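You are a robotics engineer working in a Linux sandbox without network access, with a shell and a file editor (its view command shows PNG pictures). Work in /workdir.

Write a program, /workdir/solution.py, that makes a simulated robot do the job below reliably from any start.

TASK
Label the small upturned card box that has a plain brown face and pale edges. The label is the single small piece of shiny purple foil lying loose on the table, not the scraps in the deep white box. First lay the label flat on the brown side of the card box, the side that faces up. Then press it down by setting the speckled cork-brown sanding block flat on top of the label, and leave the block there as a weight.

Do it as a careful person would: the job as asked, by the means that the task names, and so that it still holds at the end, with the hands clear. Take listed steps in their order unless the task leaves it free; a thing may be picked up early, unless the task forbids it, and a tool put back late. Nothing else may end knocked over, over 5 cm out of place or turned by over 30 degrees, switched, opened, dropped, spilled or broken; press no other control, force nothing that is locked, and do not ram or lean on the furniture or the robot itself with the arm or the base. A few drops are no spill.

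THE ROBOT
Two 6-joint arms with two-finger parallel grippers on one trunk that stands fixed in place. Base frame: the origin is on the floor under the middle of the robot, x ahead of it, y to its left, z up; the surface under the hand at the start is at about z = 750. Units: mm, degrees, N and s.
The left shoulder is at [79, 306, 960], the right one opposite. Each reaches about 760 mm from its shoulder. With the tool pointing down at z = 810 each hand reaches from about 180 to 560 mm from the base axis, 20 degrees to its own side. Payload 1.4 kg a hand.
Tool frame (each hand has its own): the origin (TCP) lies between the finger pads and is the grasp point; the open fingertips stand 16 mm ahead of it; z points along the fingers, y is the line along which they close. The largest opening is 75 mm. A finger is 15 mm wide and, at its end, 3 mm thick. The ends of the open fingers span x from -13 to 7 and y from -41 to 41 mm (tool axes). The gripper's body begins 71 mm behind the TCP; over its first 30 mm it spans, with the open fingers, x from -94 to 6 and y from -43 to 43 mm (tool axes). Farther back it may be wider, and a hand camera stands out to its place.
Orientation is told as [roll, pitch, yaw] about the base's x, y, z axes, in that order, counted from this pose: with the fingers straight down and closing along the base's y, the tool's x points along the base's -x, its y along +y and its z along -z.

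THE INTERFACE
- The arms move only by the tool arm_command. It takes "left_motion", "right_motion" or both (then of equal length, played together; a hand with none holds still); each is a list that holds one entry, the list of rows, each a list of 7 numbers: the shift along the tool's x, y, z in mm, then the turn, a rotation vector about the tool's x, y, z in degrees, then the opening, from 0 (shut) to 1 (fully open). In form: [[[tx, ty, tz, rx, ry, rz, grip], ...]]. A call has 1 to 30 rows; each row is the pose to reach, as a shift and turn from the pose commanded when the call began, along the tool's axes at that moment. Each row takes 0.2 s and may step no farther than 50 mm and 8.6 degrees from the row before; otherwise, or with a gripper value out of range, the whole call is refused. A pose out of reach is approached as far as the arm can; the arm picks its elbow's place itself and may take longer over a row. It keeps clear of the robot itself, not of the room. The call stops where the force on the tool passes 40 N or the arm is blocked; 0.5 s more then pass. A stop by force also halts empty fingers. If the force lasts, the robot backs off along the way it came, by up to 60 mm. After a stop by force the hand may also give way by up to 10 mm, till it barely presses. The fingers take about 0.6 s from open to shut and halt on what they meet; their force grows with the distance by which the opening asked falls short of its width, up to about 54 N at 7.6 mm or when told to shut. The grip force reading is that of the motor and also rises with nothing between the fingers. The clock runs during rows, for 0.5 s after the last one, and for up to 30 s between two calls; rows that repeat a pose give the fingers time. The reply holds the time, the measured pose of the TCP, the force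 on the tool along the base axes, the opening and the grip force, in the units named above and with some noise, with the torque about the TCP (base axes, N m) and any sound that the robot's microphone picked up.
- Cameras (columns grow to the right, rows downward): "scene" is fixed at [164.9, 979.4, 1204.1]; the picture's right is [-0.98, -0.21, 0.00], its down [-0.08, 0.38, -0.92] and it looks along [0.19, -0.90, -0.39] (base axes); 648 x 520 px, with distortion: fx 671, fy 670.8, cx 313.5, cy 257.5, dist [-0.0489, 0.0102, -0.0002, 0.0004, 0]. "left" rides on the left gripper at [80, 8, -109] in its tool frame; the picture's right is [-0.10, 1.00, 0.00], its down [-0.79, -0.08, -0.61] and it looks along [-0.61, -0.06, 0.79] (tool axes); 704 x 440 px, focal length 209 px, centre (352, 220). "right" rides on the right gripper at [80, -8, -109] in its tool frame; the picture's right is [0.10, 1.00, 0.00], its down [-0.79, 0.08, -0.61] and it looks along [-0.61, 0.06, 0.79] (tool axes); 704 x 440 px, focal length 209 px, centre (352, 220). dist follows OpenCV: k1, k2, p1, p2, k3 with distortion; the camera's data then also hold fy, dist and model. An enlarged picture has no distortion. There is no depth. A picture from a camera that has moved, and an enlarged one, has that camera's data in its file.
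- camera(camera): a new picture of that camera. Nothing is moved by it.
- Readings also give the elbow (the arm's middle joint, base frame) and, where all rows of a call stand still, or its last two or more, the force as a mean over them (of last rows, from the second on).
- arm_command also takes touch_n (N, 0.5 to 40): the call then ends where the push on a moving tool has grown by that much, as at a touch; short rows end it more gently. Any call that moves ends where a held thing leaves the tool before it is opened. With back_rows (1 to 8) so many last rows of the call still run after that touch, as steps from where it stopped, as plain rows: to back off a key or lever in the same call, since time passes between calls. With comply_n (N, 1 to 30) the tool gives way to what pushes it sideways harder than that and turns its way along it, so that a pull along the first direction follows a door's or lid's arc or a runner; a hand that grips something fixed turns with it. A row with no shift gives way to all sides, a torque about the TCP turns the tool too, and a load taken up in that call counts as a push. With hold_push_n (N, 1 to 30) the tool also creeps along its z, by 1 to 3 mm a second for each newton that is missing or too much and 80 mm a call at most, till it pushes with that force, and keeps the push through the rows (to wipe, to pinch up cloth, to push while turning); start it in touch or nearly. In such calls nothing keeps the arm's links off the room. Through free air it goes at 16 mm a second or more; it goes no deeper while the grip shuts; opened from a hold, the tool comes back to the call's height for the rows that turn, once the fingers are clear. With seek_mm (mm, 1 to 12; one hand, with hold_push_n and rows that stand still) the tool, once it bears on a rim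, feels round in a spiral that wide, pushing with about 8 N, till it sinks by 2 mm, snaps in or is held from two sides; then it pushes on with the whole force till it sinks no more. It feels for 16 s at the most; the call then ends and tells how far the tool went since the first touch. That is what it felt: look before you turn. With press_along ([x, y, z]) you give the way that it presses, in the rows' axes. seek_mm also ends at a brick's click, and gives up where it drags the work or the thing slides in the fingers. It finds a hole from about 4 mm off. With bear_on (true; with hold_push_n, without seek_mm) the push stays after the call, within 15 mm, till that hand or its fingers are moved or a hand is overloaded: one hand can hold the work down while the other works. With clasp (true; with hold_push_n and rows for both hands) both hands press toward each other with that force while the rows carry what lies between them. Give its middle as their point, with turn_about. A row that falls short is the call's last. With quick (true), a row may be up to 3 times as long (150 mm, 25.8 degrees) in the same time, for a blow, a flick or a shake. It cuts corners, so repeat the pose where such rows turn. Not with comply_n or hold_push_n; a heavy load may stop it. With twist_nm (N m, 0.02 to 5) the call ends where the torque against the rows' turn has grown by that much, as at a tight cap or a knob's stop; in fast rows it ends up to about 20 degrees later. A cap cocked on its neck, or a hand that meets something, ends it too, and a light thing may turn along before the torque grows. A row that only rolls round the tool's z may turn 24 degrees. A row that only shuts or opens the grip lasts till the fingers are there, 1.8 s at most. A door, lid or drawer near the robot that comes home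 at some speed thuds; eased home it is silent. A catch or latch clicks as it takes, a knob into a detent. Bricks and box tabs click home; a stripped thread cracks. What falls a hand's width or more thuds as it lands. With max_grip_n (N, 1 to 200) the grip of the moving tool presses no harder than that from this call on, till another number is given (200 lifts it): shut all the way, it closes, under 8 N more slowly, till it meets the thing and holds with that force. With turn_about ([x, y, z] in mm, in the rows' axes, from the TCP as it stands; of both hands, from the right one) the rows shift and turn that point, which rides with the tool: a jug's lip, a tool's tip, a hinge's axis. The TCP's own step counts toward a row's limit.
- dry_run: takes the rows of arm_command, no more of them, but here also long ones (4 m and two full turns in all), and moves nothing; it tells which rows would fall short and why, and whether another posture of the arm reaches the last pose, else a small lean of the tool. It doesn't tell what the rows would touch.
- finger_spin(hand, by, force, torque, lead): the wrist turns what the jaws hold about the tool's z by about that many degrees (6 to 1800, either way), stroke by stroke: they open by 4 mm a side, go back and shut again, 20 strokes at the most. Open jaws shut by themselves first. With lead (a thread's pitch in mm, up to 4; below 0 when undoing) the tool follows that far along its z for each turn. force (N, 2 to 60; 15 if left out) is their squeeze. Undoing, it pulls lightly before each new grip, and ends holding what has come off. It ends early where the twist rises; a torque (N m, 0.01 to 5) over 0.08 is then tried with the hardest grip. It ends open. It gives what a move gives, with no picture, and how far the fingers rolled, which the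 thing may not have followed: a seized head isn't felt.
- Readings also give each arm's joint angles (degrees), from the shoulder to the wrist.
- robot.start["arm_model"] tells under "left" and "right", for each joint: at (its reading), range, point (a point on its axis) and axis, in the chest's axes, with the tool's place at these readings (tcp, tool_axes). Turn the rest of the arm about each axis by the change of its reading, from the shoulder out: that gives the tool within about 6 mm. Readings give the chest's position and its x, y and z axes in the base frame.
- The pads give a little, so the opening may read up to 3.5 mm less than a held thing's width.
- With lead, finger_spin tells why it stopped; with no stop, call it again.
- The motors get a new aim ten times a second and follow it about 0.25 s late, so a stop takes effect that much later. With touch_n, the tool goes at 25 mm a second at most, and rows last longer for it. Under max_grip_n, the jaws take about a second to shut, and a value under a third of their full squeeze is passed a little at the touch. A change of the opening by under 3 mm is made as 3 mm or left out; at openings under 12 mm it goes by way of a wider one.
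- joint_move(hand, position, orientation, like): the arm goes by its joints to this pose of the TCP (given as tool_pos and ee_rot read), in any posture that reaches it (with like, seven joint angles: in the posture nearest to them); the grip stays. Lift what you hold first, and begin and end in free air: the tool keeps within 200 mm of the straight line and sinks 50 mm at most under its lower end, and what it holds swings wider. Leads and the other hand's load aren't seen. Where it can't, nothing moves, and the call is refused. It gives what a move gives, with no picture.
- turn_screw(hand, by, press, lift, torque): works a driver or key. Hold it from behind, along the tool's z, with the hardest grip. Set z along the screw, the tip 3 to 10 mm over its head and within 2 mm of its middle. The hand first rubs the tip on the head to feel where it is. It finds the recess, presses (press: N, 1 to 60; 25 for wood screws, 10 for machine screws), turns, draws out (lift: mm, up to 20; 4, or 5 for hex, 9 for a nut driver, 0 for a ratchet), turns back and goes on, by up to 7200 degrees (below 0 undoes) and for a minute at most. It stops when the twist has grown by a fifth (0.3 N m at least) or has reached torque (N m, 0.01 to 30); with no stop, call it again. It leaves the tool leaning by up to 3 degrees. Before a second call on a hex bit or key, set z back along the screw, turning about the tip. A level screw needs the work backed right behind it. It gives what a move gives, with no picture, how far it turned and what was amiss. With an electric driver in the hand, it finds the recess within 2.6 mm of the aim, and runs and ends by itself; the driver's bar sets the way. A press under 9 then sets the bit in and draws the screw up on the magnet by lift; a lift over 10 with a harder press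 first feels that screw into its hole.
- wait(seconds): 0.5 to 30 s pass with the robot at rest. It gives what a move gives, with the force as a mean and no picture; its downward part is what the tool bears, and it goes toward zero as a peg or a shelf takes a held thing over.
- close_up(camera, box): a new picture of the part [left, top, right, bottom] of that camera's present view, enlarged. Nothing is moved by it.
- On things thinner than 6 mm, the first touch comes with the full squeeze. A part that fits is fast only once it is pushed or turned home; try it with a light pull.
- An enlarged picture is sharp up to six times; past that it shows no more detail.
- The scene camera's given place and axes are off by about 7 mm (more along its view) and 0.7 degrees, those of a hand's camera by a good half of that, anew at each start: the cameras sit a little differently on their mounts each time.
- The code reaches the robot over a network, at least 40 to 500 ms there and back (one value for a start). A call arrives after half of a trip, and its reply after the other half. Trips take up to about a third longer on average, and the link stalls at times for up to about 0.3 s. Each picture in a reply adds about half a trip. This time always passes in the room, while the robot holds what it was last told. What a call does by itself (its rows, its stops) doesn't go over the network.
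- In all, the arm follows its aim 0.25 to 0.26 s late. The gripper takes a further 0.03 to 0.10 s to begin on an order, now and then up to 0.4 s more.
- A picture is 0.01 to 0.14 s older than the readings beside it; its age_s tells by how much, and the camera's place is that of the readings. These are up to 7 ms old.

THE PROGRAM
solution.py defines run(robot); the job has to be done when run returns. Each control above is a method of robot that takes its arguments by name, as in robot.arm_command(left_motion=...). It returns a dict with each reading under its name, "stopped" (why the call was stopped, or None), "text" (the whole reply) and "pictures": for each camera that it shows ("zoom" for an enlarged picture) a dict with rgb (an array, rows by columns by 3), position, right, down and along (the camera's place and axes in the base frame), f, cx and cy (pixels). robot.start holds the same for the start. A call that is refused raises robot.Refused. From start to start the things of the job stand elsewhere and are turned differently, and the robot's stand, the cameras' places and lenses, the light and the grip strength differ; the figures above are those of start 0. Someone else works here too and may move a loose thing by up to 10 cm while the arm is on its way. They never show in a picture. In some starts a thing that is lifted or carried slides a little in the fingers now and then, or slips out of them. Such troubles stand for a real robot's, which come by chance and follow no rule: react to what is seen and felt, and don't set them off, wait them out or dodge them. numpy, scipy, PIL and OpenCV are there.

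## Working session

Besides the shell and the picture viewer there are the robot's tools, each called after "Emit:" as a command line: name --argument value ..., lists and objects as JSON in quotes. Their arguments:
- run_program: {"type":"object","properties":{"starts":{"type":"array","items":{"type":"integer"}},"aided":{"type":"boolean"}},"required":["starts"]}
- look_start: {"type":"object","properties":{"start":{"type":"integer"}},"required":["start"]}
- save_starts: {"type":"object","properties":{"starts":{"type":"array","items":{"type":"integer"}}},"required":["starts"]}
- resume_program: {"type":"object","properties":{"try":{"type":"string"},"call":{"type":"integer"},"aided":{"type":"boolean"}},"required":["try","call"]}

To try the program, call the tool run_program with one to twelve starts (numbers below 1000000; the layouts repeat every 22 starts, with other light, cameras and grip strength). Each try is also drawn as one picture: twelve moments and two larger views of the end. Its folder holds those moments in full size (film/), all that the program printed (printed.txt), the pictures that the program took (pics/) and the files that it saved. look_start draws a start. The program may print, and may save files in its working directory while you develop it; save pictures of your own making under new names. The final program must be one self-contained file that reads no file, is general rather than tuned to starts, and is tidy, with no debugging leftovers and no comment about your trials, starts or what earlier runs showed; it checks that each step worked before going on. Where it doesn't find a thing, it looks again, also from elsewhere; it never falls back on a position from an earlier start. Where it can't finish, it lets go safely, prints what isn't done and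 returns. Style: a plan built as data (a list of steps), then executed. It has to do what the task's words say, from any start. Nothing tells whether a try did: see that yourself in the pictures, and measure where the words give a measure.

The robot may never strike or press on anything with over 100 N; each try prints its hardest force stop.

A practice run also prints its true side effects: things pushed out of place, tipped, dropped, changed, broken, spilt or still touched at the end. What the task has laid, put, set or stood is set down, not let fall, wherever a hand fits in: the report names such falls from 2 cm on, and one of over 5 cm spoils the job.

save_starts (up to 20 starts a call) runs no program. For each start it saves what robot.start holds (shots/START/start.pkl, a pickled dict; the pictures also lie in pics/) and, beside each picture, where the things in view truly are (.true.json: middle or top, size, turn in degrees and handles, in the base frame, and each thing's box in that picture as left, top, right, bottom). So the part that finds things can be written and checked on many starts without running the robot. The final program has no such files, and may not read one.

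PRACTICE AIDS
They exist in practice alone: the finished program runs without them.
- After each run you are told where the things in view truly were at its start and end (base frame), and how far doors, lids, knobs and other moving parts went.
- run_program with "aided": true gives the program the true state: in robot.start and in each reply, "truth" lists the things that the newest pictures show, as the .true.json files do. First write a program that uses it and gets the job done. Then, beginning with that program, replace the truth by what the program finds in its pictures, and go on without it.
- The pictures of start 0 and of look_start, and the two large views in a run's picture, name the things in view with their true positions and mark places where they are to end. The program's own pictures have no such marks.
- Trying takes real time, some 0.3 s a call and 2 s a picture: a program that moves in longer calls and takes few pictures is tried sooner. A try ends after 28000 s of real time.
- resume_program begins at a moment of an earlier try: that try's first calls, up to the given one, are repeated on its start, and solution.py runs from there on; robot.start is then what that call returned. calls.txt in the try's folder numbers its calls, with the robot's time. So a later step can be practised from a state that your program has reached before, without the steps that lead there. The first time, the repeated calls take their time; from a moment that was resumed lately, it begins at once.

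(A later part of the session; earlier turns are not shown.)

Emit:
run_program --starts '[100,101,102,103,104,105,106,107,108,109,110]'

```text
start 100: the program ran to its end; ended at 251 s after 144 calls; force stops 0; side effects: none; picture: runs/049_start100/film.png
truly, at the start (base frame, mm): offcut of foil middle [275.0, 55.0, 754.0], its own corners [[233.0, 61.0, 761.0], [256.0, 19.0, 754.0], [317.0, 50.0, 756.0], [292.0, 91.0, 760.0]], 100% lying open; upturned card box middle [264.0, 207.0, 784.0], turned 153.0 degrees; sanding block middle [400.0, -86.0, 765.0], turned 89.0 degrees; wooden pot middle [390.0, 38.0, 758.0], turned -50.0 degrees; swivel lid middle [447.0, 193.0, 780.0], turned to 128.7 degrees (shut 0.0, open 135.0); wooden box middle [269.0, 480.0, 846.0], turned 159.0 degrees; wooden box middle [450.0, 105.0, 763.0], turned -86.0 degrees; swivel lid middle [397.0, 506.0, 866.0], turned to -0.0 degrees (shut 0.0, open 135.0); swivel lid middle [273.0, 496.0, 851.0], turned to -0.0 degrees (shut 0.0, open 135.0); wooden pot middle [448.0, 128.0, 761.0], turned -80.0 degrees; wooden box middle [397.0, 506.0, 849.0], turned -157.0 degrees; wooden pot lid middle [507.0, -138.0, 782.0], turned -108.0 degrees; wooden pot middle [499.0, -134.0, 762.0], turned 8.0 degrees; wooden pot middle [505.0, -159.0, 779.0], turned -115.0 degrees; free end of the tape middle [233.0, -328.0, 828.0], slid to 0.0 (shut 0.0, open 45.0); swivel lid middle [488.0, 482.0, 833.0], turned to 0.0 degrees (shut 0.0, open 135.0)
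truly, at the end (base frame, mm): upturned card box middle [326.0, 228.0, 784.0], turned 154.0 degrees; sanding block middle [337.0, 237.0, 834.0], turned -105.0 degrees; free end of the tape middle [233.0, -328.0, 828.0], slid to 0.0 (shut 0.0, open 45.0); tape roll middle [317.0, -326.0, 808.0], turned to 0.0 degrees (shut 0.0, open 360.0); wooden box middle [269.0, 480.0, 846.0], turned 159.0 degrees; swivel lid middle [273.0, 496.0, 851.0], turned to -0.0 degrees (shut 0.0, open 135.0); red tape dispenser middle [305.0, -326.0, 798.0], turned -89.0 degrees; ball of spoilt foil middle [449.0, -406.0, 910.0], turned 98.0 degrees; small patterned box middle [282.0, -397.0, 758.0], turned -92.0 degrees; offcut of foil middle [461.0, -466.0, 933.0], its own corners [[422.0, -427.0, 920.0], [449.0, -521.0, 932.0], [502.0, -505.0, 946.0], [476.0, -413.0, 927.0]], 100% lying open; swivel lid middle [397.0, 506.0, 866.0], turned to -0.0 degrees (shut 0.0, open 135.0); swivel lid middle [206.0, 512.0, 810.0], turned to -0.0 degrees (shut 0.0, open 135.0); wooden box middle [310.0, 527.0, 823.0], turned -70.0 degrees; wooden box middle [397.0, 506.0, 849.0], turned -157.0 degrees; wooden box middle [207.0, 528.0, 809.0], turned 169.0 degrees; red gift box lid middle [286.0, -516.0, 783.0], turned -93.0 degrees
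truly, parts that move: swivel lid turns from 0 (shut) to 135 (open) degrees: 128.7 at the start, 128.7 to 128.7 on the way, 128.7 at the end; swivel lid turns from 0 (shut) to 135 (open) degrees: -0 at the start, -0 to -0 on the way, -0 at the end; swivel lid turns from 0 (shut) to 135 (open) degrees: -0 at the start, -0 to -0 on the way, -0 at the end; free end of the tape slides from 0 (shut) to 45 (open) mm: 0 at the start, 0 to 0 on the way, 0 at the end; swivel lid turns from 0 (shut) to 135 (open) degrees: 0 at the start, 0 to 0 on the way, 0 at the end; tape roll turns from 0 (shut) to 360 (open) degrees: 0 at the start, 0 to 0 on the way, 0 at the end; swivel lid turns from 0 (shut) to 135 (open) degrees: 128.7 at the start, -0 to 128.7 on the way, 128.7 at the end; swivel lid turns from 0 (shut) to 135 (open) degrees: -0 at the start, -0 to -0 on the way, -0 at the end
Done: the label lies on the box, under the sanding block.

start 101: the program ran to its end; ended at 375 s after 218 calls; force stops 0; side effects: none; picture: runs/049_start101/film.png
truly, at the start (base frame, mm): offcut of foil middle [275.0, 55.0, 754.0], its own corners [[233.0, 61.0, 761.0], [256.0, 19.0, 754.0], [317.0, 50.0, 756.0], [292.0, 91.0, 760.0]], 100% lying open; upturned card box middle [259.0, 253.0, 784.0], turned -83.0 degrees; sanding block middle [325.0, -83.0, 765.0], turned 34.0 degrees; swivel lid middle [447.0, 193.0, 780.0], turned to 128.7 degrees (shut 0.0, open 135.0); wooden pot middle [390.0, 38.0, 758.0], turned -50.0 degrees; wooden pot middle [448.0, 128.0, 761.0], turned -80.0 degrees; wooden box middle [450.0, 105.0, 763.0], turned -86.0 degrees; wooden box middle [269.0, 480.0, 846.0], turned 159.0 degrees; swivel lid middle [273.0, 496.0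, 851.0], turned to -0.0 degrees (shut 0.0, open 135.0); swivel lid middle [397.0, 506.0, 866.0], turned to -0.0 degrees (shut 0.0, open 135.0); wooden pot lid middle [507.0, -138.0, 782.0], turned -108.0 degrees; wooden box middle [397.0, 506.0, 849.0], turned -157.0 degrees; free end of the tape middle [233.0, -328.0, 828.0], slid to 0.0 (shut 0.0, open 45.0); tape roll middle [317.0, -326.0, 808.0], turned to 0.0 degrees (shut 0.0, open 360.0); wooden box middle [310.0, 527.0, 823.0], turned -70.0 degrees; swivel lid middle [488.0, 482.0, 833.0], turned to 0.0 degrees (shut 0.0, open 135.0)
truly, at the end (base frame, mm): upturned card box middle [260.0, 255.0, 784.0], turned -83.0 degrees; sanding block middle [266.0, 254.0, 834.0], turned -178.0 degrees; free end of the tape middle [233.0, -328.0, 828.0], slid to 0.0 (shut 0.0, open 45.0); tape roll middle [317.0, -326.0, 808.0], turned to 0.0 degrees (shut 0.0, open 360.0); wooden box middle [269.0, 480.0, 846.0], turned 159.0 degrees; swivel lid middle [273.0, 496.0, 851.0], turned to -0.0 degrees (shut 0.0, open 135.0); ball of spoilt foil middle [449.0, -406.0, 910.0], turned 98.0 degrees; red tape dispenser middle [305.0, -326.0, 798.0], turned -89.0 degrees; small patterned box middle [282.0, -397.0, 758.0], turned -92.0 degrees; swivel lid middle [397.0, 506.0, 866.0], turned to -0.0 degrees (shut 0.0, open 135.0); swivel lid middle [206.0, 512.0, 810.0], turned to -0.0 degrees (shut 0.0, open 135.0); wooden box middle [310.0, 527.0, 823.0], turned -70.0 degrees; wooden box middle [397.0, 506.0, 849.0], turned -157.0 degrees; wooden box middle [207.0, 528.0, 809.0], turned 169.0 degrees; red gift box lid middle [286.0, -516.0, 783.0], turned -93.0 degrees; swivel lid middle [208.0, 546.0, 809.0], turned to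 0.0 degrees (shut 0.0, open 135.0)
truly, parts that move: swivel lid turns from 0 (shut) to 135 (open) degrees: 128.7 at the start, 128.7 to 128.7 on the way, 128.7 at the end; swivel lid turns from 0 (shut) to 135 (open) degrees: -0 at the start, -0 to -0 on the way, -0 at the end; swivel lid turns from 0 (shut) to 135 (open) degrees: -0 at the start, -0 to -0 on the way, -0 at the end; free end of the tape slides from 0 (shut) to 45 (open) mm: 0 at the start, 0 to 0 on the way, 0 at the end; tape roll turns from 0 (shut) to 360 (open) degrees: 0 at the start, 0 to 0 on the way, 0 at the end; swivel lid turns from 0 (shut) to 135 (open) degrees: 0 at the start, 0 to 0 on the way, 0 at the end; swivel lid turns from 0 (shut) to 135 (open) degrees: 128.7 at the start, 128.7 to 128.7 on the way, 128.7 at the end; swivel lid turns from 0 (shut) to 135 (open) degrees: -0 at the start, -0 to -0 on the way, -0 at the end
Done: the label lies on the box, under the sanding block.

start 102: the program ran to its end; ended at 196 s after 106 calls; force stops 0; side effects: none; picture: runs/049_start102/film.png
truly, at the start (base frame, mm): offcut of foil middle [375.0, 155.0, 754.0], its own corners [[333.0, 161.0, 761.0], [356.0, 119.0, 754.0], [417.0, 150.0, 756.0], [392.0, 191.0, 760.0]], 100% lying open; upturned card box middle [335.0, 264.0, 784.0], turned 93.0 degrees; sanding block middle [349.0, -8.0, 765.0], turned -86.0 degrees; free end of the tape middle [333.0, -228.0, 828.0], slid to 0.0 (shut 0.0, open 45.0); tape roll middle [417.0, -226.0, 808.0], turned to 0.0 degrees (shut 0.0, open 360.0); red tape dispenser middle [405.0, -226.0, 798.0], turned -89.0 degrees; wooden pot middle [490.0, 138.0, 758.0], turned -50.0 degrees; wooden box middle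 [369.0, 580.0, 846.0], turned 159.0 degrees; small patterned box middle [382.0, -297.0, 758.0], turned -92.0 degrees; swivel lid middle [373.0, 596.0, 851.0], turned to -0.0 degrees (shut 0.0, open 135.0); swivel lid middle [548.0, 293.0, 780.0], turned to 128.7 degrees (shut 0.0, open 135.0); wooden pot middle [548.0, 228.0, 761.0], turned -80.0 degrees; swivel lid middle [306.0, 612.0, 810.0], turned to -0.0 degrees (shut 0.0, open 135.0); wooden box middle [550.0, 205.0, 763.0], turned -86.0 degrees; ball of spoilt foil middle [549.0, -306.0, 910.0], turned 98.0 degrees; wooden box middle [307.0, 628.0, 809.0], turned 169.0 degrees
truly, at the end (base frame, mm): upturned card box middle [336.0, 265.0, 784.0], turned 93.0 degrees; sanding block middle [347.0, 265.0, 834.0], turned -4.0 degrees; free end of the tape middle [333.0, -228.0, 828.0], slid to 0.0 (shut 0.0, open 45.0); red gift box lid middle [386.0, -416.0, 783.0], turned -93.0 degrees; tape roll middle [417.0, -226.0, 808.0], turned to 0.0 degrees (shut 0.0, open 360.0); small patterned box middle [382.0, -297.0, 758.0], turned -92.0 degrees; red tape dispenser middle [405.0, -226.0, 798.0], turned -89.0 degrees; wooden box middle [369.0, 580.0, 846.0], turned 159.0 degrees; swivel lid middle [373.0, 596.0, 851.0], turned to -0.0 degrees (shut 0.0, open 135.0); swivel lid middle [548.0, 293.0, 780.0], turned to 128.7 degrees (shut 0.0, open 135.0); wooden box middle [410.0, 627.0, 823.0], turned -70.0 degrees; swivel lid middle [497.0, 606.0, 866.0], turned to -0.0 degrees (shut 0.0, open 135.0); lattice lid middle [415.0, -618.0, 784.0], turned to -0.0 degrees (shut 0.0, open 100.0); wooden box middle [497.0, 606.0, 849.0], turned -157.0 degrees; wooden pot middle [490.0, 138.0, 758.0], turned -50.0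 degrees; ribbon reel middle [583.0, -318.0, 774.0], turned -90.0 degrees
truly, parts that move: free end of the tape slides from 0 (shut) to 45 (open) mm: 0 at the start, 0 to 0 on the way, 0 at the end; tape roll turns from 0 (shut) to 360 (open) degrees: 0 at the start, 0 to 0 on the way, 0 at the end; swivel lid turns from 0 (shut) to 135 (open) degrees: -0 at the start, -0 to -0 on the way, -0 at the end; swivel lid turns from 0 (shut) to 135 (open) degrees: 128.7 at the start, 128.7 to 128.7 on the way, 128.7 at the end; swivel lid turns from 0 (shut) to 135 (open) degrees: -0 at the start, -0 to -0 on the way, -0 at the end; swivel lid turns from 0 (shut) to 135 (open) degrees: -0 at the start, -0 to 128.7 on the way, -0 at the end; swivel lid turns from 0 (shut) to 135 (open) degrees: -0 at the start, -0 to -0 on the way, -0 at the end; lattice lid turns from 0 (shut) to 100 (open) degrees: -0 at the start, -0 to -0 on the way, -0 at the end
pick up the block: the left arm was stopped: stopped in row 5 (left hand): the held thing left the tool; the commanded pose is now the measured one
recover: the sanding block is not in the hand
pick up the block: the left arm was stopped: stopped in row 8 (left hand): the held thing left the tool; the commanded pose is now the measured one
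recover: the sanding block is not in the hand
Done: the label lies on the box, under the sanding block.

start 103: the program ran to its end; ended at 408 s after 233 calls; force stops 0; side effects: none; picture: runs/049_start103/film.png
truly, at the start (base frame, mm): offcut of foil middle [375.0, 155.0, 754.0], its own corners [[333.0, 161.0, 761.0], [356.0, 119.0, 754.0], [417.0, 150.0, 756.0], [392.0, 191.0, 760.0]], 100% lying open; upturned card box middle [423.0, 387.0, 784.0], turned -43.0 degrees; sanding block middle [447.0, -29.0, 765.0], turned 63.0 degrees; free end of the tape middle [333.0, -228.0, 828.0], slid to 0.0 (shut 0.0, open 45.0); wooden pot middle [490.0, 138.0, 758.0], turned -50.0 degrees; tape roll middle [417.0, -226.0, 808.0], turned to 0.0 degrees (shut 0.0, open 360.0); wooden box middle [369.0, 580.0, 846.0], turned 159.0 degrees; red tape dispenser middle [405.0, -226.0, 798.0], turned -89.0 degrees; swivel lid middle [373.0, 596.0, 851.0], turned to -0.0 degrees (shut 0.0, open 135.0); swivel lid middle [306.0, 612.0, 810.0], turned to -0.0 degrees (shut 0.0, open 135.0); swivel lid middle [548.0, 293.0, 780.0], turned to 128.7 degrees (shut 0.0, open 135.0); wooden box middle [307.0, 628.0, 809.0], turned 169.0 degrees; wooden pot middle [548.0, 228.0, 761.0], turned -80.0 degrees; swivel lid middle [308.0, 646.0, 809.0], turned to 0.0 degrees (shut 0.0, open 135.0); wooden box middle [550.0, 205.0, 763.0], turned -86.0 degrees; wooden pot middle [605.0, -59.0, 779.0], turned -115.0 degrees
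truly, at the end (base frame, mm): upturned card box middle [425.0, 389.0, 784.0], turned -43.0 degrees; sanding block middle [429.0, 388.0, 834.0], turned -172.0 degrees; free end of the tape middle [333.0, -228.0, 828.0], slid to 0.0 (shut 0.0, open 45.0); red gift box lid middle [386.0, -416.0, 783.0], turned -93.0 degrees; tape roll middle [417.0, -226.0, 808.0], turned to 0.0 degrees (shut 0.0, open 360.0); small patterned box middle [382.0, -297.0, 758.0], turned -92.0 degrees; red tape dispenser middle [405.0, -226.0, 798.0], turned -89.0 degrees; ball of spoilt foil middle [549.0, -306.0, 910.0], turned 98.0 degrees; wooden box middle [369.0, 580.0, 846.0], turned 159.0 degrees; swivel lid middle [373.0, 596.0, 851.0], turned to -0.0 degrees (shut 0.0, open 135.0); ball of spoilt foil middle [598.0, -293.0, 910.0], turned 51.0 degrees; swivel lid middle [548.0, 293.0, 780.0], turned to 128.7 degrees (shut 0.0, open 135.0); wooden box middle [410.0, 627.0, 823.0], turned -70.0 degrees; swivel lid middle [497.0, 606.0, 866.0], turned to -0.0 degrees (shut 0.0, open 135.0); wooden box middle [356.0, 673.0, 827.0], turned -82.0 degrees; lattice lid middle [415.0, -618.0, 784.0], turned to -0.0 degrees (shut 0.0, open 100.0)
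truly, parts that move: free end of the tape slides from 0 (shut) to 45 (open) mm: 0 at the start, 0 to 0 on the way, 0 at the end; tape roll turns from 0 (shut) to 360 (open) degrees: 0 at the start, 0 to 0 on the way, 0 at the end; swivel lid turns from 0 (shut) to 135 (open) degrees: -0 at the start, -0 to -0 on the way, -0 at the end; swivel lid turns from 0 (shut) to 135 (open) degrees: -0 at the start, -0 to -0 on the way, -0 at the end; swivel lid turns from 0 (shut) to 135 (open) degrees: 128.7 at the start, 128.7 to 128.7 on the way, 128.7 at the end; swivel lid turns from 0 (shut) to 135 (open) degrees: 0 at the start, 0 to 0 on the way, 0 at the end; swivel lid turns from 0 (shut) to 135 (open) degrees: -0 at the start, -0 to -0 on the way, -0 at the end; swivel lid turns from 0 (shut) to 135 (open) degrees: 0 at the start, 0 to 0 on the way, 0 at the end
pick up the block: the sanding block has gone from under the hand
Done: the label lies on the box, under the sanding block.

start 104: the program ran to its end; ended at 439 s after 237 calls; force stops 0; side effects: none; picture: runs/049_start104/film.png
truly, at the start (base frame, mm): offcut of foil middle [375.0, 55.0, 754.0], its own corners [[333.0, 61.0, 761.0], [356.0, 19.0, 754.0], [417.0, 50.0, 756.0], [392.0, 91.0, 760.0]], 100% lying open; upturned card box middle [416.0, 275.0, 784.0], turned -45.0 degrees; sanding block middle [457.0, -143.0, 765.0], turned 174.0 degrees; wooden box middle [369.0, 480.0, 846.0], turned 159.0 degrees; swivel lid middle [373.0, 496.0, 851.0], turned to -0.0 degrees (shut 0.0, open 135.0); wooden pot middle [490.0, 38.0, 758.0], turned -50.0 degrees; free end of the tape middle [333.0, -328.0, 828.0], slid to 0.0 (shut 0.0, open 45.0); swivel lid middle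 [547.0, 193.0, 780.0], turned to 128.7 degrees (shut 0.0, open 135.0); swivel lid middle [306.0, 512.0, 810.0], turned to -0.0 degrees (shut 0.0, open 135.0); tape roll middle [417.0, -326.0, 808.0], turned to 0.0 degrees (shut 0.0, open 360.0); wooden box middle [307.0, 528.0, 809.0], turned 169.0 degrees; wooden pot middle [548.0, 128.0, 761.0], turned -80.0 degrees; swivel lid middle [497.0, 506.0, 866.0], turned to -0.0 degrees (shut 0.0, open 135.0); wooden box middle [410.0, 527.0, 823.0], turned -70.0 degrees; red tape dispenser middle [405.0, -326.0, 798.0], turned -89.0 degrees; wooden box middle [550.0, 105.0, 763.0], turned -86.0 degrees
truly, at the end (base frame, mm): upturned card box middle [417.0, 277.0, 784.0], turned -44.0 degrees; sanding block middle [411.0, 274.0, 834.0], turned -147.0 degrees; free end of the tape middle [333.0, -328.0, 828.0], slid to 0.0 (shut 0.0, open 45.0); wooden box middle [369.0, 480.0, 846.0], turned 159.0 degrees; swivel lid middle [373.0, 496.0, 851.0], turned to -0.0 degrees (shut 0.0, open 135.0); tape roll middle [417.0, -326.0, 808.0], turned to 0.0 degrees (shut 0.0, open 360.0); swivel lid middle [306.0, 512.0, 810.0], turned to -0.0 degrees (shut 0.0, open 135.0); wooden box middle [307.0, 528.0, 809.0], turned 169.0 degrees; red tape dispenser middle [405.0, -326.0, 798.0], turned -89.0 degrees; small patterned box middle [382.0, -397.0, 758.0], turned -92.0 degrees; swivel lid middle [308.0, 546.0, 809.0], turned to 0.0 degrees (shut 0.0, open 135.0); wooden box middle [410.0, 527.0, 823.0], turned -70.0 degrees; wooden box middle [309.0, 562.0, 809.0], turned 173.0 degrees; swivel lid middle [340.0, 571.0, 827.0], turned to -0.0 degrees (shut 0.0, open 135.0); wooden box middle [356.0, 573.0, 827.0], turned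 -82.0 degrees; red gift box lid middle [386.0, -516.0, 783.0], turned -93.0 degrees
truly, parts that move: swivel lid turns from 0 (shut) to 135 (open) degrees: -0 at the start, -0 to -0 on the way, -0 at the end; free end of the tape slides from 0 (shut) to 45 (open) mm: 0 at the start, 0 to 0 on the way, 0 at the end; swivel lid turns from 0 (shut) to 135 (open) degrees: 128.7 at the start, 128.7 to 128.7 on the way, 128.7 at the end; swivel lid turns from 0 (shut) to 135 (open) degrees: -0 at the start, -0 to -0 on the way, -0 at the end; tape roll turns from 0 (shut) to 360 (open) degrees: 0 at the start, 0 to 0 on the way, 0 at the end; swivel lid turns from 0 (shut) to 135 (open) degrees: -0 at the start, -0 to -0 on the way, -0 at the end; swivel lid turns from 0 (shut) to 135 (open) degrees: 0 at the start, 0 to 0 on the way, 0 at the end; swivel lid turns from 0 (shut) to 135 (open) degrees: 0 at the start, 0 to 0 on the way, 0 at the end
pick up the block: the sanding block has gone from under the hand
Done: the label lies on the box, under the sanding block.

start 105: the program ran to its end; ended at 395 s after 227 calls; force stops 0; side effects: none; picture: runs/049_start105/film.png
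truly, at the start (base frame, mm): offcut of foil middle [275.0, 55.0, 754.0], its own corners [[233.0, 61.0, 761.0], [256.0, 19.0, 754.0], [317.0, 50.0, 756.0], [292.0, 91.0, 760.0]], 100% lying open; upturned card box middle [328.0, 301.0, 784.0], turned -58.0 degrees; sanding block middle [276.0, -132.0, 765.0], turned -101.0 degrees; wooden pot middle [390.0, 38.0, 758.0], turned -50.0 degrees; wooden pot lid middle [507.0, -138.0, 782.0], turned -108.0 degrees; wooden box middle [269.0, 480.0, 846.0], turned 159.0 degrees; swivel lid middle [447.0, 193.0, 780.0], turned to 128.7 degrees (shut 0.0, open 135.0); swivel lid middle [273.0, 496.0, 851.0], turned to -0.0 degrees (shut 0.0, open 135.0); wooden box middle [450.0, 105.0, 763.0], turned -86.0 degrees; wooden pot middle [536.0, -150.0, 783.0], turned 123.0 degrees; wooden pot middle [535.0, -136.0, 762.0], turned 165.0 degrees; wooden pot lid middle [534.0, -177.0, 774.0], turned -86.0 degrees; wooden pot middle [502.0, -227.0, 780.0], turned -95.0 degrees; wooden pot middle [448.0, 128.0, 761.0], turned -80.0 degrees; swivel lid middle [397.0, 506.0, 866.0], turned to -0.0 degrees (shut 0.0, open 135.0); tape roll middle [317.0, -326.0, 808.0], turned to 0.0 degrees (shut 0.0, open 360.0)
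truly, at the end (base frame, mm): upturned card box middle [329.0, 303.0, 784.0], turned -58.0 degrees; sanding block middle [340.0, 299.0, 834.0], turned 30.0 degrees; free end of the tape middle [233.0, -328.0, 828.0], slid to 0.0 (shut 0.0, open 45.0); tape roll middle [317.0, -326.0, 808.0], turned to 0.0 degrees (shut 0.0, open 360.0); wooden box middle [269.0, 480.0, 846.0], turned 159.0 degrees; swivel lid middle [273.0, 496.0, 851.0], turned to -0.0 degrees (shut 0.0, open 135.0); red tape dispenser middle [305.0, -326.0, 798.0], turned -89.0 degrees; ball of spoilt foil middle [449.0, -406.0, 910.0], turned 98.0 degrees; small patterned box middle [282.0, -397.0, 758.0], turned -92.0 degrees; swivel lid middle [397.0, 506.0, 866.0], turned to -0.0 degrees (shut 0.0, open 135.0); swivel lid middle [206.0, 512.0, 810.0], turned to -0.0 degrees (shut 0.0, open 135.0); wooden box middle [310.0, 527.0, 823.0], turned -70.0 degrees; wooden box middle [397.0, 506.0, 849.0], turned -157.0 degrees; wooden box middle [207.0, 528.0, 809.0], turned 169.0 degrees; red gift box lid middle [286.0, -516.0, 783.0], turned -93.0 degrees; swivel lid middle [208.0, 546.0, 809.0], turned to 0.0 degrees (shut 0.0, open 135.0)
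truly, parts that move: swivel lid turns from 0 (shut) to 135 (open) degrees: 128.7 at the start, 128.7 to 128.7 on the way, 128.7 at the end; swivel lid turns from 0 (shut) to 135 (open) degrees: -0 at the start, -0 to -0 on the way, -0 at the end; swivel lid turns from 0 (shut) to 135 (open) degrees: -0 at the start, -0 to -0 on the way, -0 at the end; tape roll turns from 0 (shut) to 360 (open) degrees: 0 at the start, 0 to 0 on the way, 0 at the end; free end of the tape slides from 0 (shut) to 45 (open) mm: 0 at the start, 0 to 0 on the way, 0 at the end; swivel lid turns from 0 (shut) to 135 (open) degrees: 0 at the start, 0 to 0 on the way, 0 at the end; swivel lid turns from 0 (shut) to 135 (open) degrees: 0 at the start, 0 to 0 on the way, 0 at the end; swivel lid turns from 0 (shut) to 135 (open) degrees: 128.7 at the start, -0 to 128.7 on the way, 128.7 at the end
pick up the label: the fingertips slid over the label
pick up the block: the sanding block has gone from under the hand
Done: the label lies on the box, under the sanding block.

start 106: the program ran to its end; ended at 130 s after 70 calls; force stops 0; side effects: none; picture: runs/049_start106/film.png
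truly, at the start (base frame, mm): offcut of foil middle [325.0, 205.0, 754.0], its own corners [[283.0, 211.0, 761.0], [306.0, 169.0, 754.0], [367.0, 200.0, 756.0], [342.0, 241.0, 760.0]], 100% lying open; upturned card box middle [379.0, 444.0, 784.0], turned -35.0 degrees; sanding block middle [382.0, 64.0, 765.0], turned 40.0 degrees; free end of the tape middle [283.0, -178.0, 828.0], slid to 0.0 (shut 0.0, open 45.0); tape roll middle [367.0, -176.0, 808.0], turned to 0.0 degrees (shut 0.0, open 360.0); red tape dispenser middle [355.0, -176.0, 798.0], turned -89.0 degrees; wooden pot middle [440.0, 188.0, 758.0], turned -50.0 degrees; swivel lid middle [498.0, 343.0, 780.0], turned to 128.7 degrees (shut 0.0, open 135.0); wooden pot middle [498.0, 278.0, 761.0], turned -80.0 degrees; wooden box middle [319.0, 630.0, 846.0], turned 159.0 degrees; wooden pot lid middle [557.0, 12.0, 782.0], turned -108.0 degrees; wooden pot middle [555.0, -9.0, 779.0], turned -115.0 degrees; wooden box middle [500.0, 255.0, 763.0], turned -86.0 degrees; wooden pot middle [549.0, 16.0, 762.0], turned 8.0 degrees; wooden pot lid middle [553.0, -42.0, 774.0], turned -87.0 degrees; small patterned box middle [332.0, -247.0, 758.0], turned -92.0 degrees
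truly, at the end (base frame, mm): upturned card box middle [379.0, 444.0, 784.0], turned -35.0 degrees; sanding block middle [382.0, 445.0, 834.0], turned -120.0 degrees; red gift box lid middle [336.0, -366.0, 783.0], turned -93.0 degrees; free end of the tape middle [283.0, -178.0, 828.0], slid to 0.0 (shut 0.0, open 45.0); small patterned box middle [332.0, -247.0, 758.0], turned -92.0 degrees; tape roll middle [367.0, -176.0, 808.0], turned to 0.0 degrees (shut 0.0, open 360.0); offcut of foil middle [511.0, -316.0, 933.0], its own corners [[472.0, -277.0, 920.0], [499.0, -371.0, 932.0], [552.0, -355.0, 946.0], [526.0, -263.0, 927.0]], 100% lying open; ball of spoilt foil middle [499.0, -256.0, 910.0], turned 98.0 degrees; red tape dispenser middle [355.0, -176.0, 798.0], turned -89.0 degrees; ball of spoilt foil middle [548.0, -243.0, 910.0], turned 51.0 degrees; swivel lid middle [498.0, 343.0, 780.0], turned to 128.7 degrees (shut 0.0, open 135.0); wooden box middle [319.0, 630.0, 846.0], turned 159.0 degrees; lattice lid middle [365.0, -568.0, 784.0], turned to -0.0 degrees (shut 0.0, open 100.0); wooden pot middle [440.0, 188.0, 758.0], turned -50.0 degrees; wooden pot middle [498.0, 278.0, 761.0], turned -80.0 degrees; swivel lid middle [323.0, 646.0, 851.0], turned to -0.0 degrees (shut 0.0, open 135.0)
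truly, parts that move: free end of the tape slides from 0 (shut) to 45 (open) mm: 0 at the start, 0 to 0 on the way, 0 at the end; tape roll turns from 0 (shut) to 360 (open) degrees: 0 at the start, 0 to 0 on the way, 0 at the end; swivel lid turns from 0 (shut) to 135 (open) degrees: 128.7 at the start, 128.7 to 128.7 on the way, 128.7 at the end; swivel lid turns from 0 (shut) to 135 (open) degrees: 128.7 at the start, 128.7 to 128.7 on the way, 128.7 at the end; swivel lid turns from 0 (shut) to 135 (open) degrees: -0 at the start, -0 to -0 on the way, -0 at the end; swivel lid turns from 0 (shut) to 135 (open) degrees: -0 at the start, -0 to -0 on the way, -0 at the end; swivel lid turns from 0 (shut) to 135 (open) degrees: 0 at the start, 0 to 0 on the way, 0 at the end; swivel lid turns from 0 (shut) to 135 (open) degrees: -0 at the start, -0 to -0 on the way, -0 at the end
Done: the label lies on the box, under the sanding block.

start 107: the program ran to its end; ended at 132 s after 72 calls; force stops 0; side effects: none; picture: runs/049_start107/film.png
truly, at the start (base frame, mm): offcut of foil middle [375.0, 155.0, 754.0], its own corners [[333.0, 161.0, 761.0], [356.0, 119.0, 754.0], [417.0, 150.0, 756.0], [392.0, 191.0, 760.0]], 100% lying open; upturned card box middle [401.0, 424.0, 784.0], turned 161.0 degrees; sanding block middle [327.0, -25.0, 765.0], turned 159.0 degrees; free end of the tape middle [333.0, -228.0, 828.0], slid to 0.0 (shut 0.0, open 45.0); tape roll middle [417.0, -226.0, 808.0], turned to 0.0 degrees (shut 0.0, open 360.0); wooden pot middle [490.0, 138.0, 758.0], turned -50.0 degrees; red tape dispenser middle [405.0, -226.0, 798.0], turned -89.0 degrees; wooden box middle [369.0, 580.0, 846.0], turned 159.0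 degrees; swivel lid middle [373.0, 596.0, 851.0], turned to -0.0 degrees (shut 0.0, open 135.0); small patterned box middle [382.0, -297.0, 758.0], turned -92.0 degrees; wooden pot lid middle [607.0, -38.0, 782.0], turned -108.0 degrees; wooden pot middle [599.0, -34.0, 762.0], turned 8.0 degrees; swivel lid middle [306.0, 612.0, 810.0], turned to -0.0 degrees (shut 0.0, open 135.0); wooden pot middle [605.0, -59.0, 779.0], turned -115.0 degrees; wooden box middle [550.0, 205.0, 763.0], turned -86.0 degrees; swivel lid middle [548.0, 293.0, 780.0], turned to 128.7 degrees (shut 0.0, open 135.0)
truly, at the end (base frame, mm): upturned card box middle [401.0, 424.0, 784.0], turned 161.0 degrees; sanding block middle [402.0, 424.0, 834.0], turned -106.0 degrees; free end of the tape middle [333.0, -228.0, 828.0], slid to 0.0 (shut 0.0, open 45.0); red gift box lid middle [386.0, -416.0, 783.0], turned -93.0 degrees; tape roll middle [417.0, -226.0, 808.0], turned to 0.0 degrees (shut 0.0, open 360.0); small patterned box middle [382.0, -297.0, 758.0], turned -92.0 degrees; red tape dispenser middle [405.0, -226.0, 798.0], turned -89.0 degrees; ball of spoilt foil middle [549.0, -306.0, 910.0], turned 98.0 degrees; wooden box middle [369.0, 580.0, 846.0], turned 159.0 degrees; swivel lid middle [373.0, 596.0, 851.0], turned to -0.0 degrees (shut 0.0, open 135.0); swivel lid middle [306.0, 612.0, 810.0], turned to -0.0 degrees (shut 0.0, open 135.0); wooden box middle [307.0, 628.0, 809.0], turned 169.0 degrees; ball of spoilt foil middle [598.0, -293.0, 910.0], turned 51.0 degrees; swivel lid middle [308.0, 646.0, 809.0], turned to 0.0 degrees (shut 0.0, open 135.0); swivel lid middle [548.0, 293.0, 780.0], turned to 128.7 degrees (shut 0.0, open 135.0); wooden box middle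 [410.0, 627.0, 823.0], turned -70.0 degrees
truly, parts that move: free end of the tape slides from 0 (shut) to 45 (open) mm: 0 at the start, 0 to 0 on the way, 0 at the end; tape roll turns from 0 (shut) to 360 (open) degrees: 0 at the start, 0 to 0 on the way, 0 at the end; swivel lid turns from 0 (shut) to 135 (open) degrees: -0 at the start, -0 to -0 on the way, -0 at the end; swivel lid turns from 0 (shut) to 135 (open) degrees: -0 at the start, -0 to -0 on the way, -0 at the end; swivel lid turns from 0 (shut) to 135 (open) degrees: 128.7 at the start, 128.7 to 128.7 on the way, 128.7 at the end; swivel lid turns from 0 (shut) to 135 (open) degrees: -0 at the start, -0 to 128.7 on the way, 128.7 at the end; swivel lid turns from 0 (shut) to 135 (open) degrees: -0 at the start, -0 to -0 on the way, -0 at the end; swivel lid turns from 0 (shut) to 135 (open) degrees: -0 at the start, -0 to -0 on the way, -0 at the end
Done: the label lies on the box, under the sanding block.

start 108: the program ran to its end; ended at 204 s after 119 calls; force stops 0; side effects: none; picture: runs/049_start108/film.png
truly, at the start (base frame, mm): offcut of foil middle [325.0, 305.0, 754.0], its own corners [[283.0, 311.0, 761.0], [306.0, 269.0, 754.0], [367.0, 300.0, 756.0], [342.0, 341.0, 760.0]], 100% lying open; upturned card box middle [306.0, 496.0, 784.0], turned 125.0 degrees; sanding block middle [352.0, 165.0, 765.0], turned -14.0 degrees; free end of the tape middle [283.0, -78.0, 828.0], slid to 0.0 (shut 0.0, open 45.0); tape roll middle [367.0, -76.0, 808.0], turned to 0.0 degrees (shut 0.0, open 360.0); red tape dispenser middle [355.0, -76.0, 798.0], turned -89.0 degrees; small patterned box middle [332.0, -147.0, 758.0], turned -92.0 degrees;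 wooden pot middle [440.0, 288.0, 758.0], turned -50.0 degrees; ball of spoilt foil middle [499.0, -156.0, 910.0], turned 98.0 degrees; wooden pot middle [553.0, 23.0, 780.0], turned -95.0 degrees; wooden box middle [500.0, 355.0, 763.0], turned -86.0 degrees; wooden pot lid middle [553.0, 58.0, 774.0], turned -87.0 degrees; wooden pot middle [498.0, 378.0, 761.0], turned -80.0 degrees; wooden pot middle [555.0, 91.0, 779.0], turned -115.0 degrees; wooden pot lid middle [549.0, -32.0, 782.0], turned -111.0 degrees; swivel lid middle [498.0, 443.0, 780.0], turned to 128.7 degrees (shut 0.0, open 135.0)
truly, at the end (base frame, mm): upturned card box middle [307.0, 497.0, 784.0], turned 125.0 degrees; sanding block middle [301.0, 487.0, 834.0], turned 33.0 degrees; red gift box lid middle [336.0, -266.0, 783.0], turned -93.0 degrees; lattice lid middle [365.0, -468.0, 784.0], turned to -0.0 degrees (shut 0.0, open 100.0); ball of spoilt foil middle [497.0, -245.0, 911.0], turned -74.0 degrees; ball of spoilt foil middle [516.0, -293.0, 910.0], turned 67.0 degrees; offcut of foil middle [512.0, -216.0, 933.0], its own corners [[472.0, -177.0, 920.0], [499.0, -271.0, 932.0], [552.0, -255.0, 946.0], [526.0, -163.0, 927.0]], 100% lying open; lattice incense box middle [365.0, -468.0, 765.0], turned -5.0 degrees; free end of the tape middle [283.0, -78.0, 828.0], slid to 0.0 (shut 0.0, open 45.0); small patterned box middle [332.0, -147.0, 758.0], turned -92.0 degrees; wooden pot middle [440.0, 288.0, 758.0], turned -50.0 degrees; ball of spoilt foil middle [549.0, -252.0, 910.0], turned -27.0 degrees; tape roll middle [367.0, -76.0, 808.0], turned to 0.0 degrees (shut 0.0, open 360.0); wooden box middle [500.0, 355.0, 763.0], turned -87.0 degrees; wooden pot middle [499.0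, 378.0, 761.0], turned -81.0 degrees; swivel lid middle [499.0, 443.0, 780.0], turned to 128.5 degrees (shut 0.0, open 135.0)
truly, parts that move: free end of the tape slides from 0 (shut) to 45 (open) mm: 0 at the start, 0 to 0 on the way, 0 at the end; tape roll turns from 0 (shut) to 360 (open) degrees: 0 at the start, 0 to 0 on the way, 0 at the end; swivel lid turns from 0 (shut) to 135 (open) degrees: 128.7 at the start, 128.5 to 128.7 on the way, 128.5 at the end; lattice lid turns from 0 (shut) to 100 (open) degrees: -0 at the start, -0 to -0 on the way, -0 at the end; swivel lid turns from 0 (shut) to 135 (open) degrees: 128.7 at the start, 128.7 to 128.7 on the way, 128.7 at the end; swivel lid turns from 0 (shut) to 135 (open) degrees: -0 at the start, -0 to -0 on the way, -0 at the end; swivel lid turns from 0 (shut) to 135 (open) degrees: -0 at the start, -0 to -0 on the way, -0 at the end; swivel lid turns from 0 (shut) to 135 (open) degrees: -0 at the start, -0 to -0 on the way, -0 at the end
set the block on the label: the left arm was stopped: stopped in row 18 (left hand): the held thing left the tool; the commanded pose is now the measured one
recover: the sanding block is not in the hand
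Done: the label lies on the box, under the sanding block.

start 109: the program ran to its end; ended at 240 s after 128 calls; force stops 0; side effects: none; picture: runs/049_start109/film.png
truly, at the start (base frame, mm): offcut of foil middle [375.0, 155.0, 754.0], its own corners [[333.0, 161.0, 761.0], [356.0, 119.0, 754.0], [417.0, 150.0, 756.0], [392.0, 191.0, 760.0]], 100% lying open; upturned card box middle [429.0, 419.0, 784.0], turned 81.0 degrees; sanding block middle [446.0, 11.0, 765.0], turned 165.0 degrees; free end of the tape middle [333.0, -228.0, 828.0], slid to 0.0 (shut 0.0, open 45.0); wooden pot middle [490.0, 138.0, 758.0], turned -50.0 degrees; tape roll middle [417.0, -226.0, 808.0], turned to 0.0 degrees (shut 0.0, open 360.0); red tape dispenser middle [405.0, -226.0, 798.0], turned -89.0 degrees; wooden box middle [369.0, 580.0, 846.0], turned 159.0 degrees; swivel lid middle [373.0, 596.0, 851.0], turned to -0.0 degrees (shut 0.0, open 135.0); wooden pot lid middle [607.0, -38.0, 782.0], turned -108.0 degrees; wooden box middle [550.0, 205.0, 763.0], turned -86.0 degrees; wooden pot middle [605.0, -59.0, 779.0], turned -115.0 degrees; swivel lid middle [548.0, 293.0, 780.0], turned to 128.7 degrees (shut 0.0, open 135.0); small patterned box middle [382.0, -297.0, 758.0], turned -92.0 degrees; swivel lid middle [306.0, 612.0, 810.0], turned to -0.0 degrees (shut 0.0, open 135.0); wooden pot middle [548.0, 228.0, 761.0], turned -80.0 degrees
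truly, at the end (base frame, mm): upturned card box middle [430.0, 418.0, 784.0], turned 81.0 degrees; sanding block middle [428.0, 424.0, 834.0], turned 174.0 degrees; free end of the tape middle [333.0, -228.0, 828.0], slid to 0.0 (shut 0.0, open 45.0); red gift box lid middle [386.0, -416.0, 783.0], turned -93.0 degrees; small patterned box middle [382.0, -297.0, 758.0], turned -92.0 degrees; tape roll middle [417.0, -226.0, 808.0], turned to 0.0 degrees (shut 0.0, open 360.0); red gift box middle [386.0, -416.0, 770.0], turned -93.0 degrees; red tape dispenser middle [405.0, -226.0, 798.0], turned -89.0 degrees; wooden box middle [369.0, 580.0, 846.0], turned 159.0 degrees; swivel lid middle [373.0, 596.0, 851.0], turned to -0.0 degrees (shut 0.0, open 135.0); swivel lid middle [306.0, 612.0, 810.0], turned to -0.0 degrees (shut 0.0, open 135.0); wooden box middle [307.0, 628.0, 809.0], turned 169.0 degrees; swivel lid middle [390.0, 587.0, 779.0], turned to 0.0 degrees (shut 0.0, open 135.0); swivel lid middle [308.0, 646.0, 809.0], turned to 0.0 degrees (shut 0.0, open 135.0); swivel lid middle [548.0, 293.0, 780.0], turned to 128.7 degrees (shut 0.0, open 135.0); wooden box middle [391.0, 604.0, 779.0], turned -5.0 degrees
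truly, parts that move: free end of the tape slides from 0 (shut) to 45 (open) mm: 0 at the start, 0 to 0 on the way, 0 at the end; tape roll turns from 0 (shut) to 360 (open) degrees: 0 at the start, 0 to 0 on the way, 0 at the end; swivel lid turns from 0 (shut) to 135 (open) degrees: -0 at the start, -0 to -0 on the way, -0 at the end; swivel lid turns from 0 (shut) to 135 (open) degrees: 128.7 at the start, 128.7 to 128.7 on the way, 128.7 at the end; swivel lid turns from 0 (shut) to 135 (open) degrees: -0 at the start, -0 to -0 on the way, -0 at the end; swivel lid turns from 0 (shut) to 135 (open) degrees: -0 at the start, -0 to 128.7 on the way, 128.7 at the end; swivel lid turns from 0 (shut) to 135 (open) degrees: -0 at the start, -0 to -0 on the way, -0 at the end; swivel lid turns from 0 (shut) to 135 (open) degrees: 0 at the start, 0 to 0 on the way, 0 at the end
Done: the label lies on the box, under the sanding block.

start 110: the program ran to its end; ended at 215 s after 123 calls; force stops 0; side effects: none; picture: runs/049_start110/film.png
truly, at the start (base frame, mm): offcut of foil middle [325.0, 205.0, 754.0], its own corners [[283.0, 211.0, 761.0], [306.0, 169.0, 754.0], [367.0, 200.0, 756.0], [342.0, 241.0, 760.0]], 100% lying open; upturned card box middle [425.0, 447.0, 784.0], turned -60.0 degrees; sanding block middle [284.0, 40.0, 765.0], turned -77.0 degrees; free end of the tape middle [283.0, -178.0, 828.0], slid to 0.0 (shut 0.0, open 45.0); swivel lid middle [498.0, 343.0, 780.0], turned to 128.7 degrees (shut 0.0, open 135.0); tape roll middle [367.0, -176.0, 808.0], turned to 0.0 degrees (shut 0.0, open 360.0); red tape dispenser middle [355.0, -176.0, 798.0], turned -89.0 degrees; wooden pot middle [498.0, 278.0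, 761.0], turned -80.0 degrees; wooden box middle [500.0, 255.0, 763.0], turned -86.0 degrees; wooden pot middle [440.0, 188.0, 758.0], turned -50.0 degrees; wooden box middle [319.0, 630.0, 846.0], turned 159.0 degrees; swivel lid middle [323.0, 646.0, 851.0], turned to -0.0 degrees (shut 0.0, open 135.0); small patterned box middle [332.0, -247.0, 758.0], turned -92.0 degrees; swivel lid middle [447.0, 656.0, 866.0], turned to -0.0 degrees (shut 0.0, open 135.0); wooden box middle [447.0, 656.0, 849.0], turned -157.0 degrees; ball of spoilt foil middle [499.0, -256.0, 910.0], turned 98.0 degrees
truly, at the end (base frame, mm): upturned card box middle [426.0, 448.0, 784.0], turned -60.0 degrees; sanding block middle [434.0, 455.0, 834.0], turned 25.0 degrees; red gift box lid middle [336.0, -366.0, 783.0], turned -93.0 degrees; free end of the tape middle [283.0, -178.0, 828.0], slid to 0.0 (shut 0.0, open 45.0); small patterned box middle [332.0, -247.0, 758.0], turned -92.0 degrees; tape roll middle [367.0, -176.0, 808.0], turned to 0.0 degrees (shut 0.0, open 360.0); offcut of foil middle [511.0, -316.0, 933.0], its own corners [[472.0, -277.0, 920.0], [499.0, -371.0, 932.0], [552.0, -355.0, 946.0], [526.0, -263.0, 927.0]], 100% lying open; ball of spoilt foil middle [499.0, -256.0, 910.0], turned 98.0 degrees; red tape dispenser middle [355.0, -176.0, 798.0], turned -89.0 degrees; offcut of foil middle [553.0, -385.0, 932.0], its own corners [[503.0, -369.0, 933.0], [519.0, -421.0, 938.0], [603.0, -399.0, 938.0], [587.0, -348.0, 932.0]], 100% lying open; ball of spoilt foil middle [548.0, -243.0, 910.0], turned 51.0 degrees; swivel lid middle [498.0, 343.0, 780.0], turned to 128.7 degrees (shut 0.0, open 135.0); wooden box middle [319.0, 630.0, 846.0], turned 159.0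 degrees; lattice lid middle [365.0, -568.0, 784.0], turned to -0.0 degrees (shut 0.0, open 100.0); wooden pot middle [440.0, 188.0, 758.0], turned -50.0 degrees; ball of spoilt foil middle [576.0, -393.0, 911.0], turned 114.0 degrees
truly, parts that move: free end of the tape slides from 0 (shut) to 45 (open) mm: 0 at the start, 0 to 0 on the way, 0 at the end; swivel lid turns from 0 (shut) to 135 (open) degrees: 128.7 at the start, 128.7 to 128.7 on the way, 128.7 at the end; tape roll turns from 0 (shut) to 360 (open) degrees: 0 at the start, 0 to 0 on the way, 0 at the end; swivel lid turns from 0 (shut) to 135 (open) degrees: -0 at the start, -0 to -0 on the way, -0 at the end; swivel lid turns from 0 (shut) to 135 (open) degrees: -0 at the start, -0 to -0 on the way, -0 at the end; swivel lid turns from 0 (shut) to 135 (open) degrees: 128.7 at the start, 128.7 to 128.7 on the way, 128.7 at the end; swivel lid turns from 0 (shut) to 135 (open) degrees: 0 at the start, 0 to 0 on the way, 0 at the end; swivel lid turns from 0 (shut) to 135 (open) degrees: -0 at the start, -0 to -0 on the way, -0 at the end
Done: the label lies on the box, under the sanding block.
```

```bash
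cd /workdir; ls runs/049_start100 runs/049_start100/film | head -40; ls runs/049_start100/pics | tail -12; tail -5 runs/049_start100/calls.txt | cut -c1-200; cat tools/vw.py; cat tools/mont.py | head -30
```

```text
runs/049_start100:
calls.txt
film
film.png
pics
printed.txt
solution.py

runs/049_start100/film:
00_0s.png
01_16s.png
02_40s.png
03_59s.png
04_76s.png
05_96s.png
06_109s.png
07_131s.png
08_158s.png
09_185s.png
10_219s.png
11_251s.png
136_left.json
136_left.png
140_left.json
140_left.png
145_left.json
145_left.png
149_left.json
149_left.png
153_left.json
153_left.png
172_left.json
172_left.png
140 241.1 s arm_command
141 242.8 s arm_command
142 243.1 s camera
143 245.2 s arm_command
144 251.2 s arm_command
# vw.py run n1 n2 ... : montage of the hand pictures taken at these call numbers
import sys,pickle,cv2,numpy as np
def load(d): return pickle.load(open(d+'/dev.pkl','rb'))
if __name__=='__main__':
    ims=[];D=None
    for a in sys.argv[1:]:
        if not a.isdigit(): D=load(a);name=a[5:];continue
        for v in D['views']:
            if v['n']==int(a):
                im=np.ascontiguousarray(v['pic']['rgb'][...,::-1]); cv2.putText(im,f"{name} {a} {v['side']}",(5,18),0,0.55,(0,255,255),1,cv2.LINE_AA); ims.append(im)
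    if len(ims)%2: ims.append(ims[0]*0)
    cv2.imwrite('/workdir/view/a.png',np.vstack([np.hstack(ims[i:i+2]) for i in range(0,len(ims),2)]))
import sys, cv2, numpy as np, glob, os
def mont(files,out,cols=2,w=704):
    ims=[]
    for f in files:
        im=cv2.imread(f); h=int(w*440/704)
        s=min(w/im.shape[1],h/im.shape[0]); im=cv2.resize(im,None,fx=s,fy=s,interpolation=cv2.INTER_AREA if s<1 else cv2.INTER_CUBIC)
        c=np.zeros((h,w,3),np.uint8); c[:min(h,im.shape[0]),:min(w,im.shape[1])]=im[:h,:w]
        p=f.split('/'); cv2.putText(c,(p[1][:3]+' ' if p[0]=='runs' else '')+os.path.basename(f)[:-4],(5,18),0,0.55,(0,255,255),1,cv2.LINE_AA); ims.append(c)
    while len(ims)%cols: ims.append(ims[0]*0)
    cv2.imwrite(out,np.vstack([np.hstack(ims[i:i+cols]) for i in range(0,len(ims),cols)]))
if __name__=='__main__':
    mont(sys.argv[4:],sys.argv[1],int(sys.argv[2]),int(sys.argv[3]))
```

View /workdir/runs/049_start108/film.png

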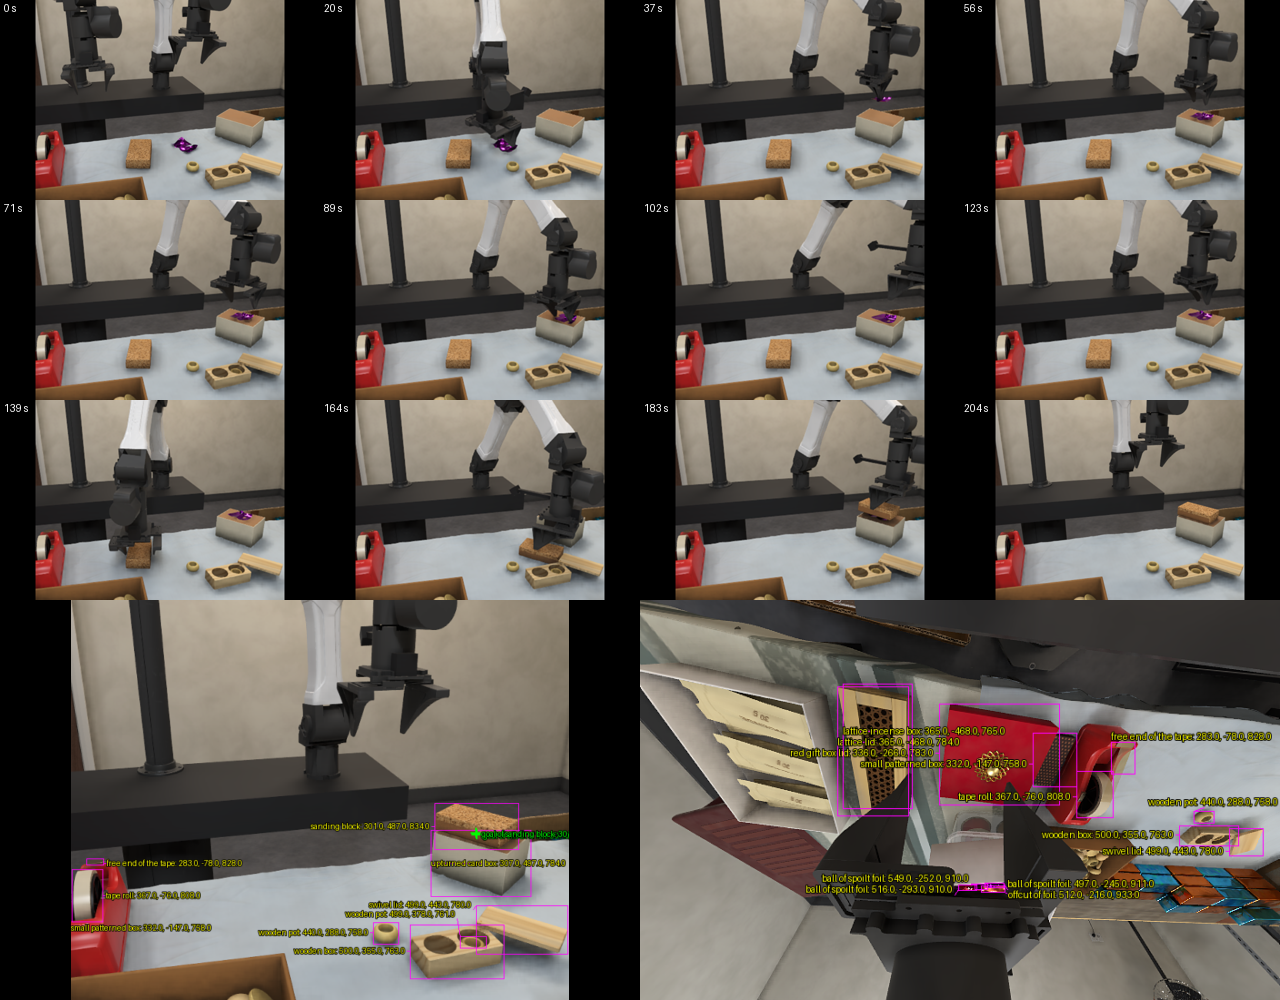

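```bash
cd /workdir; cat > tools/lastlabel.py <<'E'
# lastlabel.py runs/X* : the label as the hand camera saw it after smoothing (left) and the end state (right)
import sys,glob,json,cv2,numpy as np,os
def purple(im):
    f=cv2.GaussianBlur(im.astype(np.float32),(0,0),0.8)+2; b,g,r=np.log(f).transpose(2,0,1)
    return (r-g>0.3)&(b-g>0.3)&(f.max(2)>25)
def brown(im):
    f=cv2.GaussianBlur(im.astype(np.float32),(0,0),0.8)+2; b,g,r=np.log(f).transpose(2,0,1)
    return (r-b>0.4)&(r-g>0.15)
tiles=[]
for d in sys.argv[1:]:
    best=None
    for f in sorted(glob.glob(d+'/pics/*_left.png')):
        im=cv2.imread(f); p=purple(im); p[330:]=0
        n,l,st,c=cv2.connectedComponentsWithStats(cv2.dilate(p.astype(np.uint8),np.ones((5,5),np.uint8)))
        if n<2: continue
        k=1+st[1:,4].argmax(); x,y,w,h,a=st[k]
        ring=(cv2.dilate((l==k).astype(np.uint8),np.ones((17,17),np.uint8))>0)&(l!=k)
        if a>1500 and abs(c[k][0]-352)<90 and brown(im)[ring].mean()>0.8: best=(f,im,c[k])
    if best is None: t=np.zeros((220,300,3),np.uint8); name='?'
    else:
        f,im,(cx,cy)=best; t=cv2.getRectSubPix(im,(200,146),(float(cx),float(cy))); t=cv2.resize(t,(300,220),interpolation=cv2.INTER_CUBIC); name=os.path.basename(f)[:3]
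    e=cv2.imread(sorted(glob.glob(d+'/pics/*_left.png'))[-1]); e=cv2.resize(e[0:330,127:577],(300,220),interpolation=cv2.INTER_AREA)
    t=np.hstack([t,e]); cv2.putText(t,d.split('start')[-1]+' pic '+name,(4,16),0,0.55,(0,255,255),1,cv2.LINE_AA); tiles.append(t)
while len(tiles)%2: tiles.append(tiles[0]*0)
cv2.imwrite('/workdir/view/a.png',np.vstack([np.hstack(tiles[i:i+2]) for i in range(0,len(tiles),2)]))
E
python3 tools/lastlabel.py runs/049_start*
```

```text
(no output)
```

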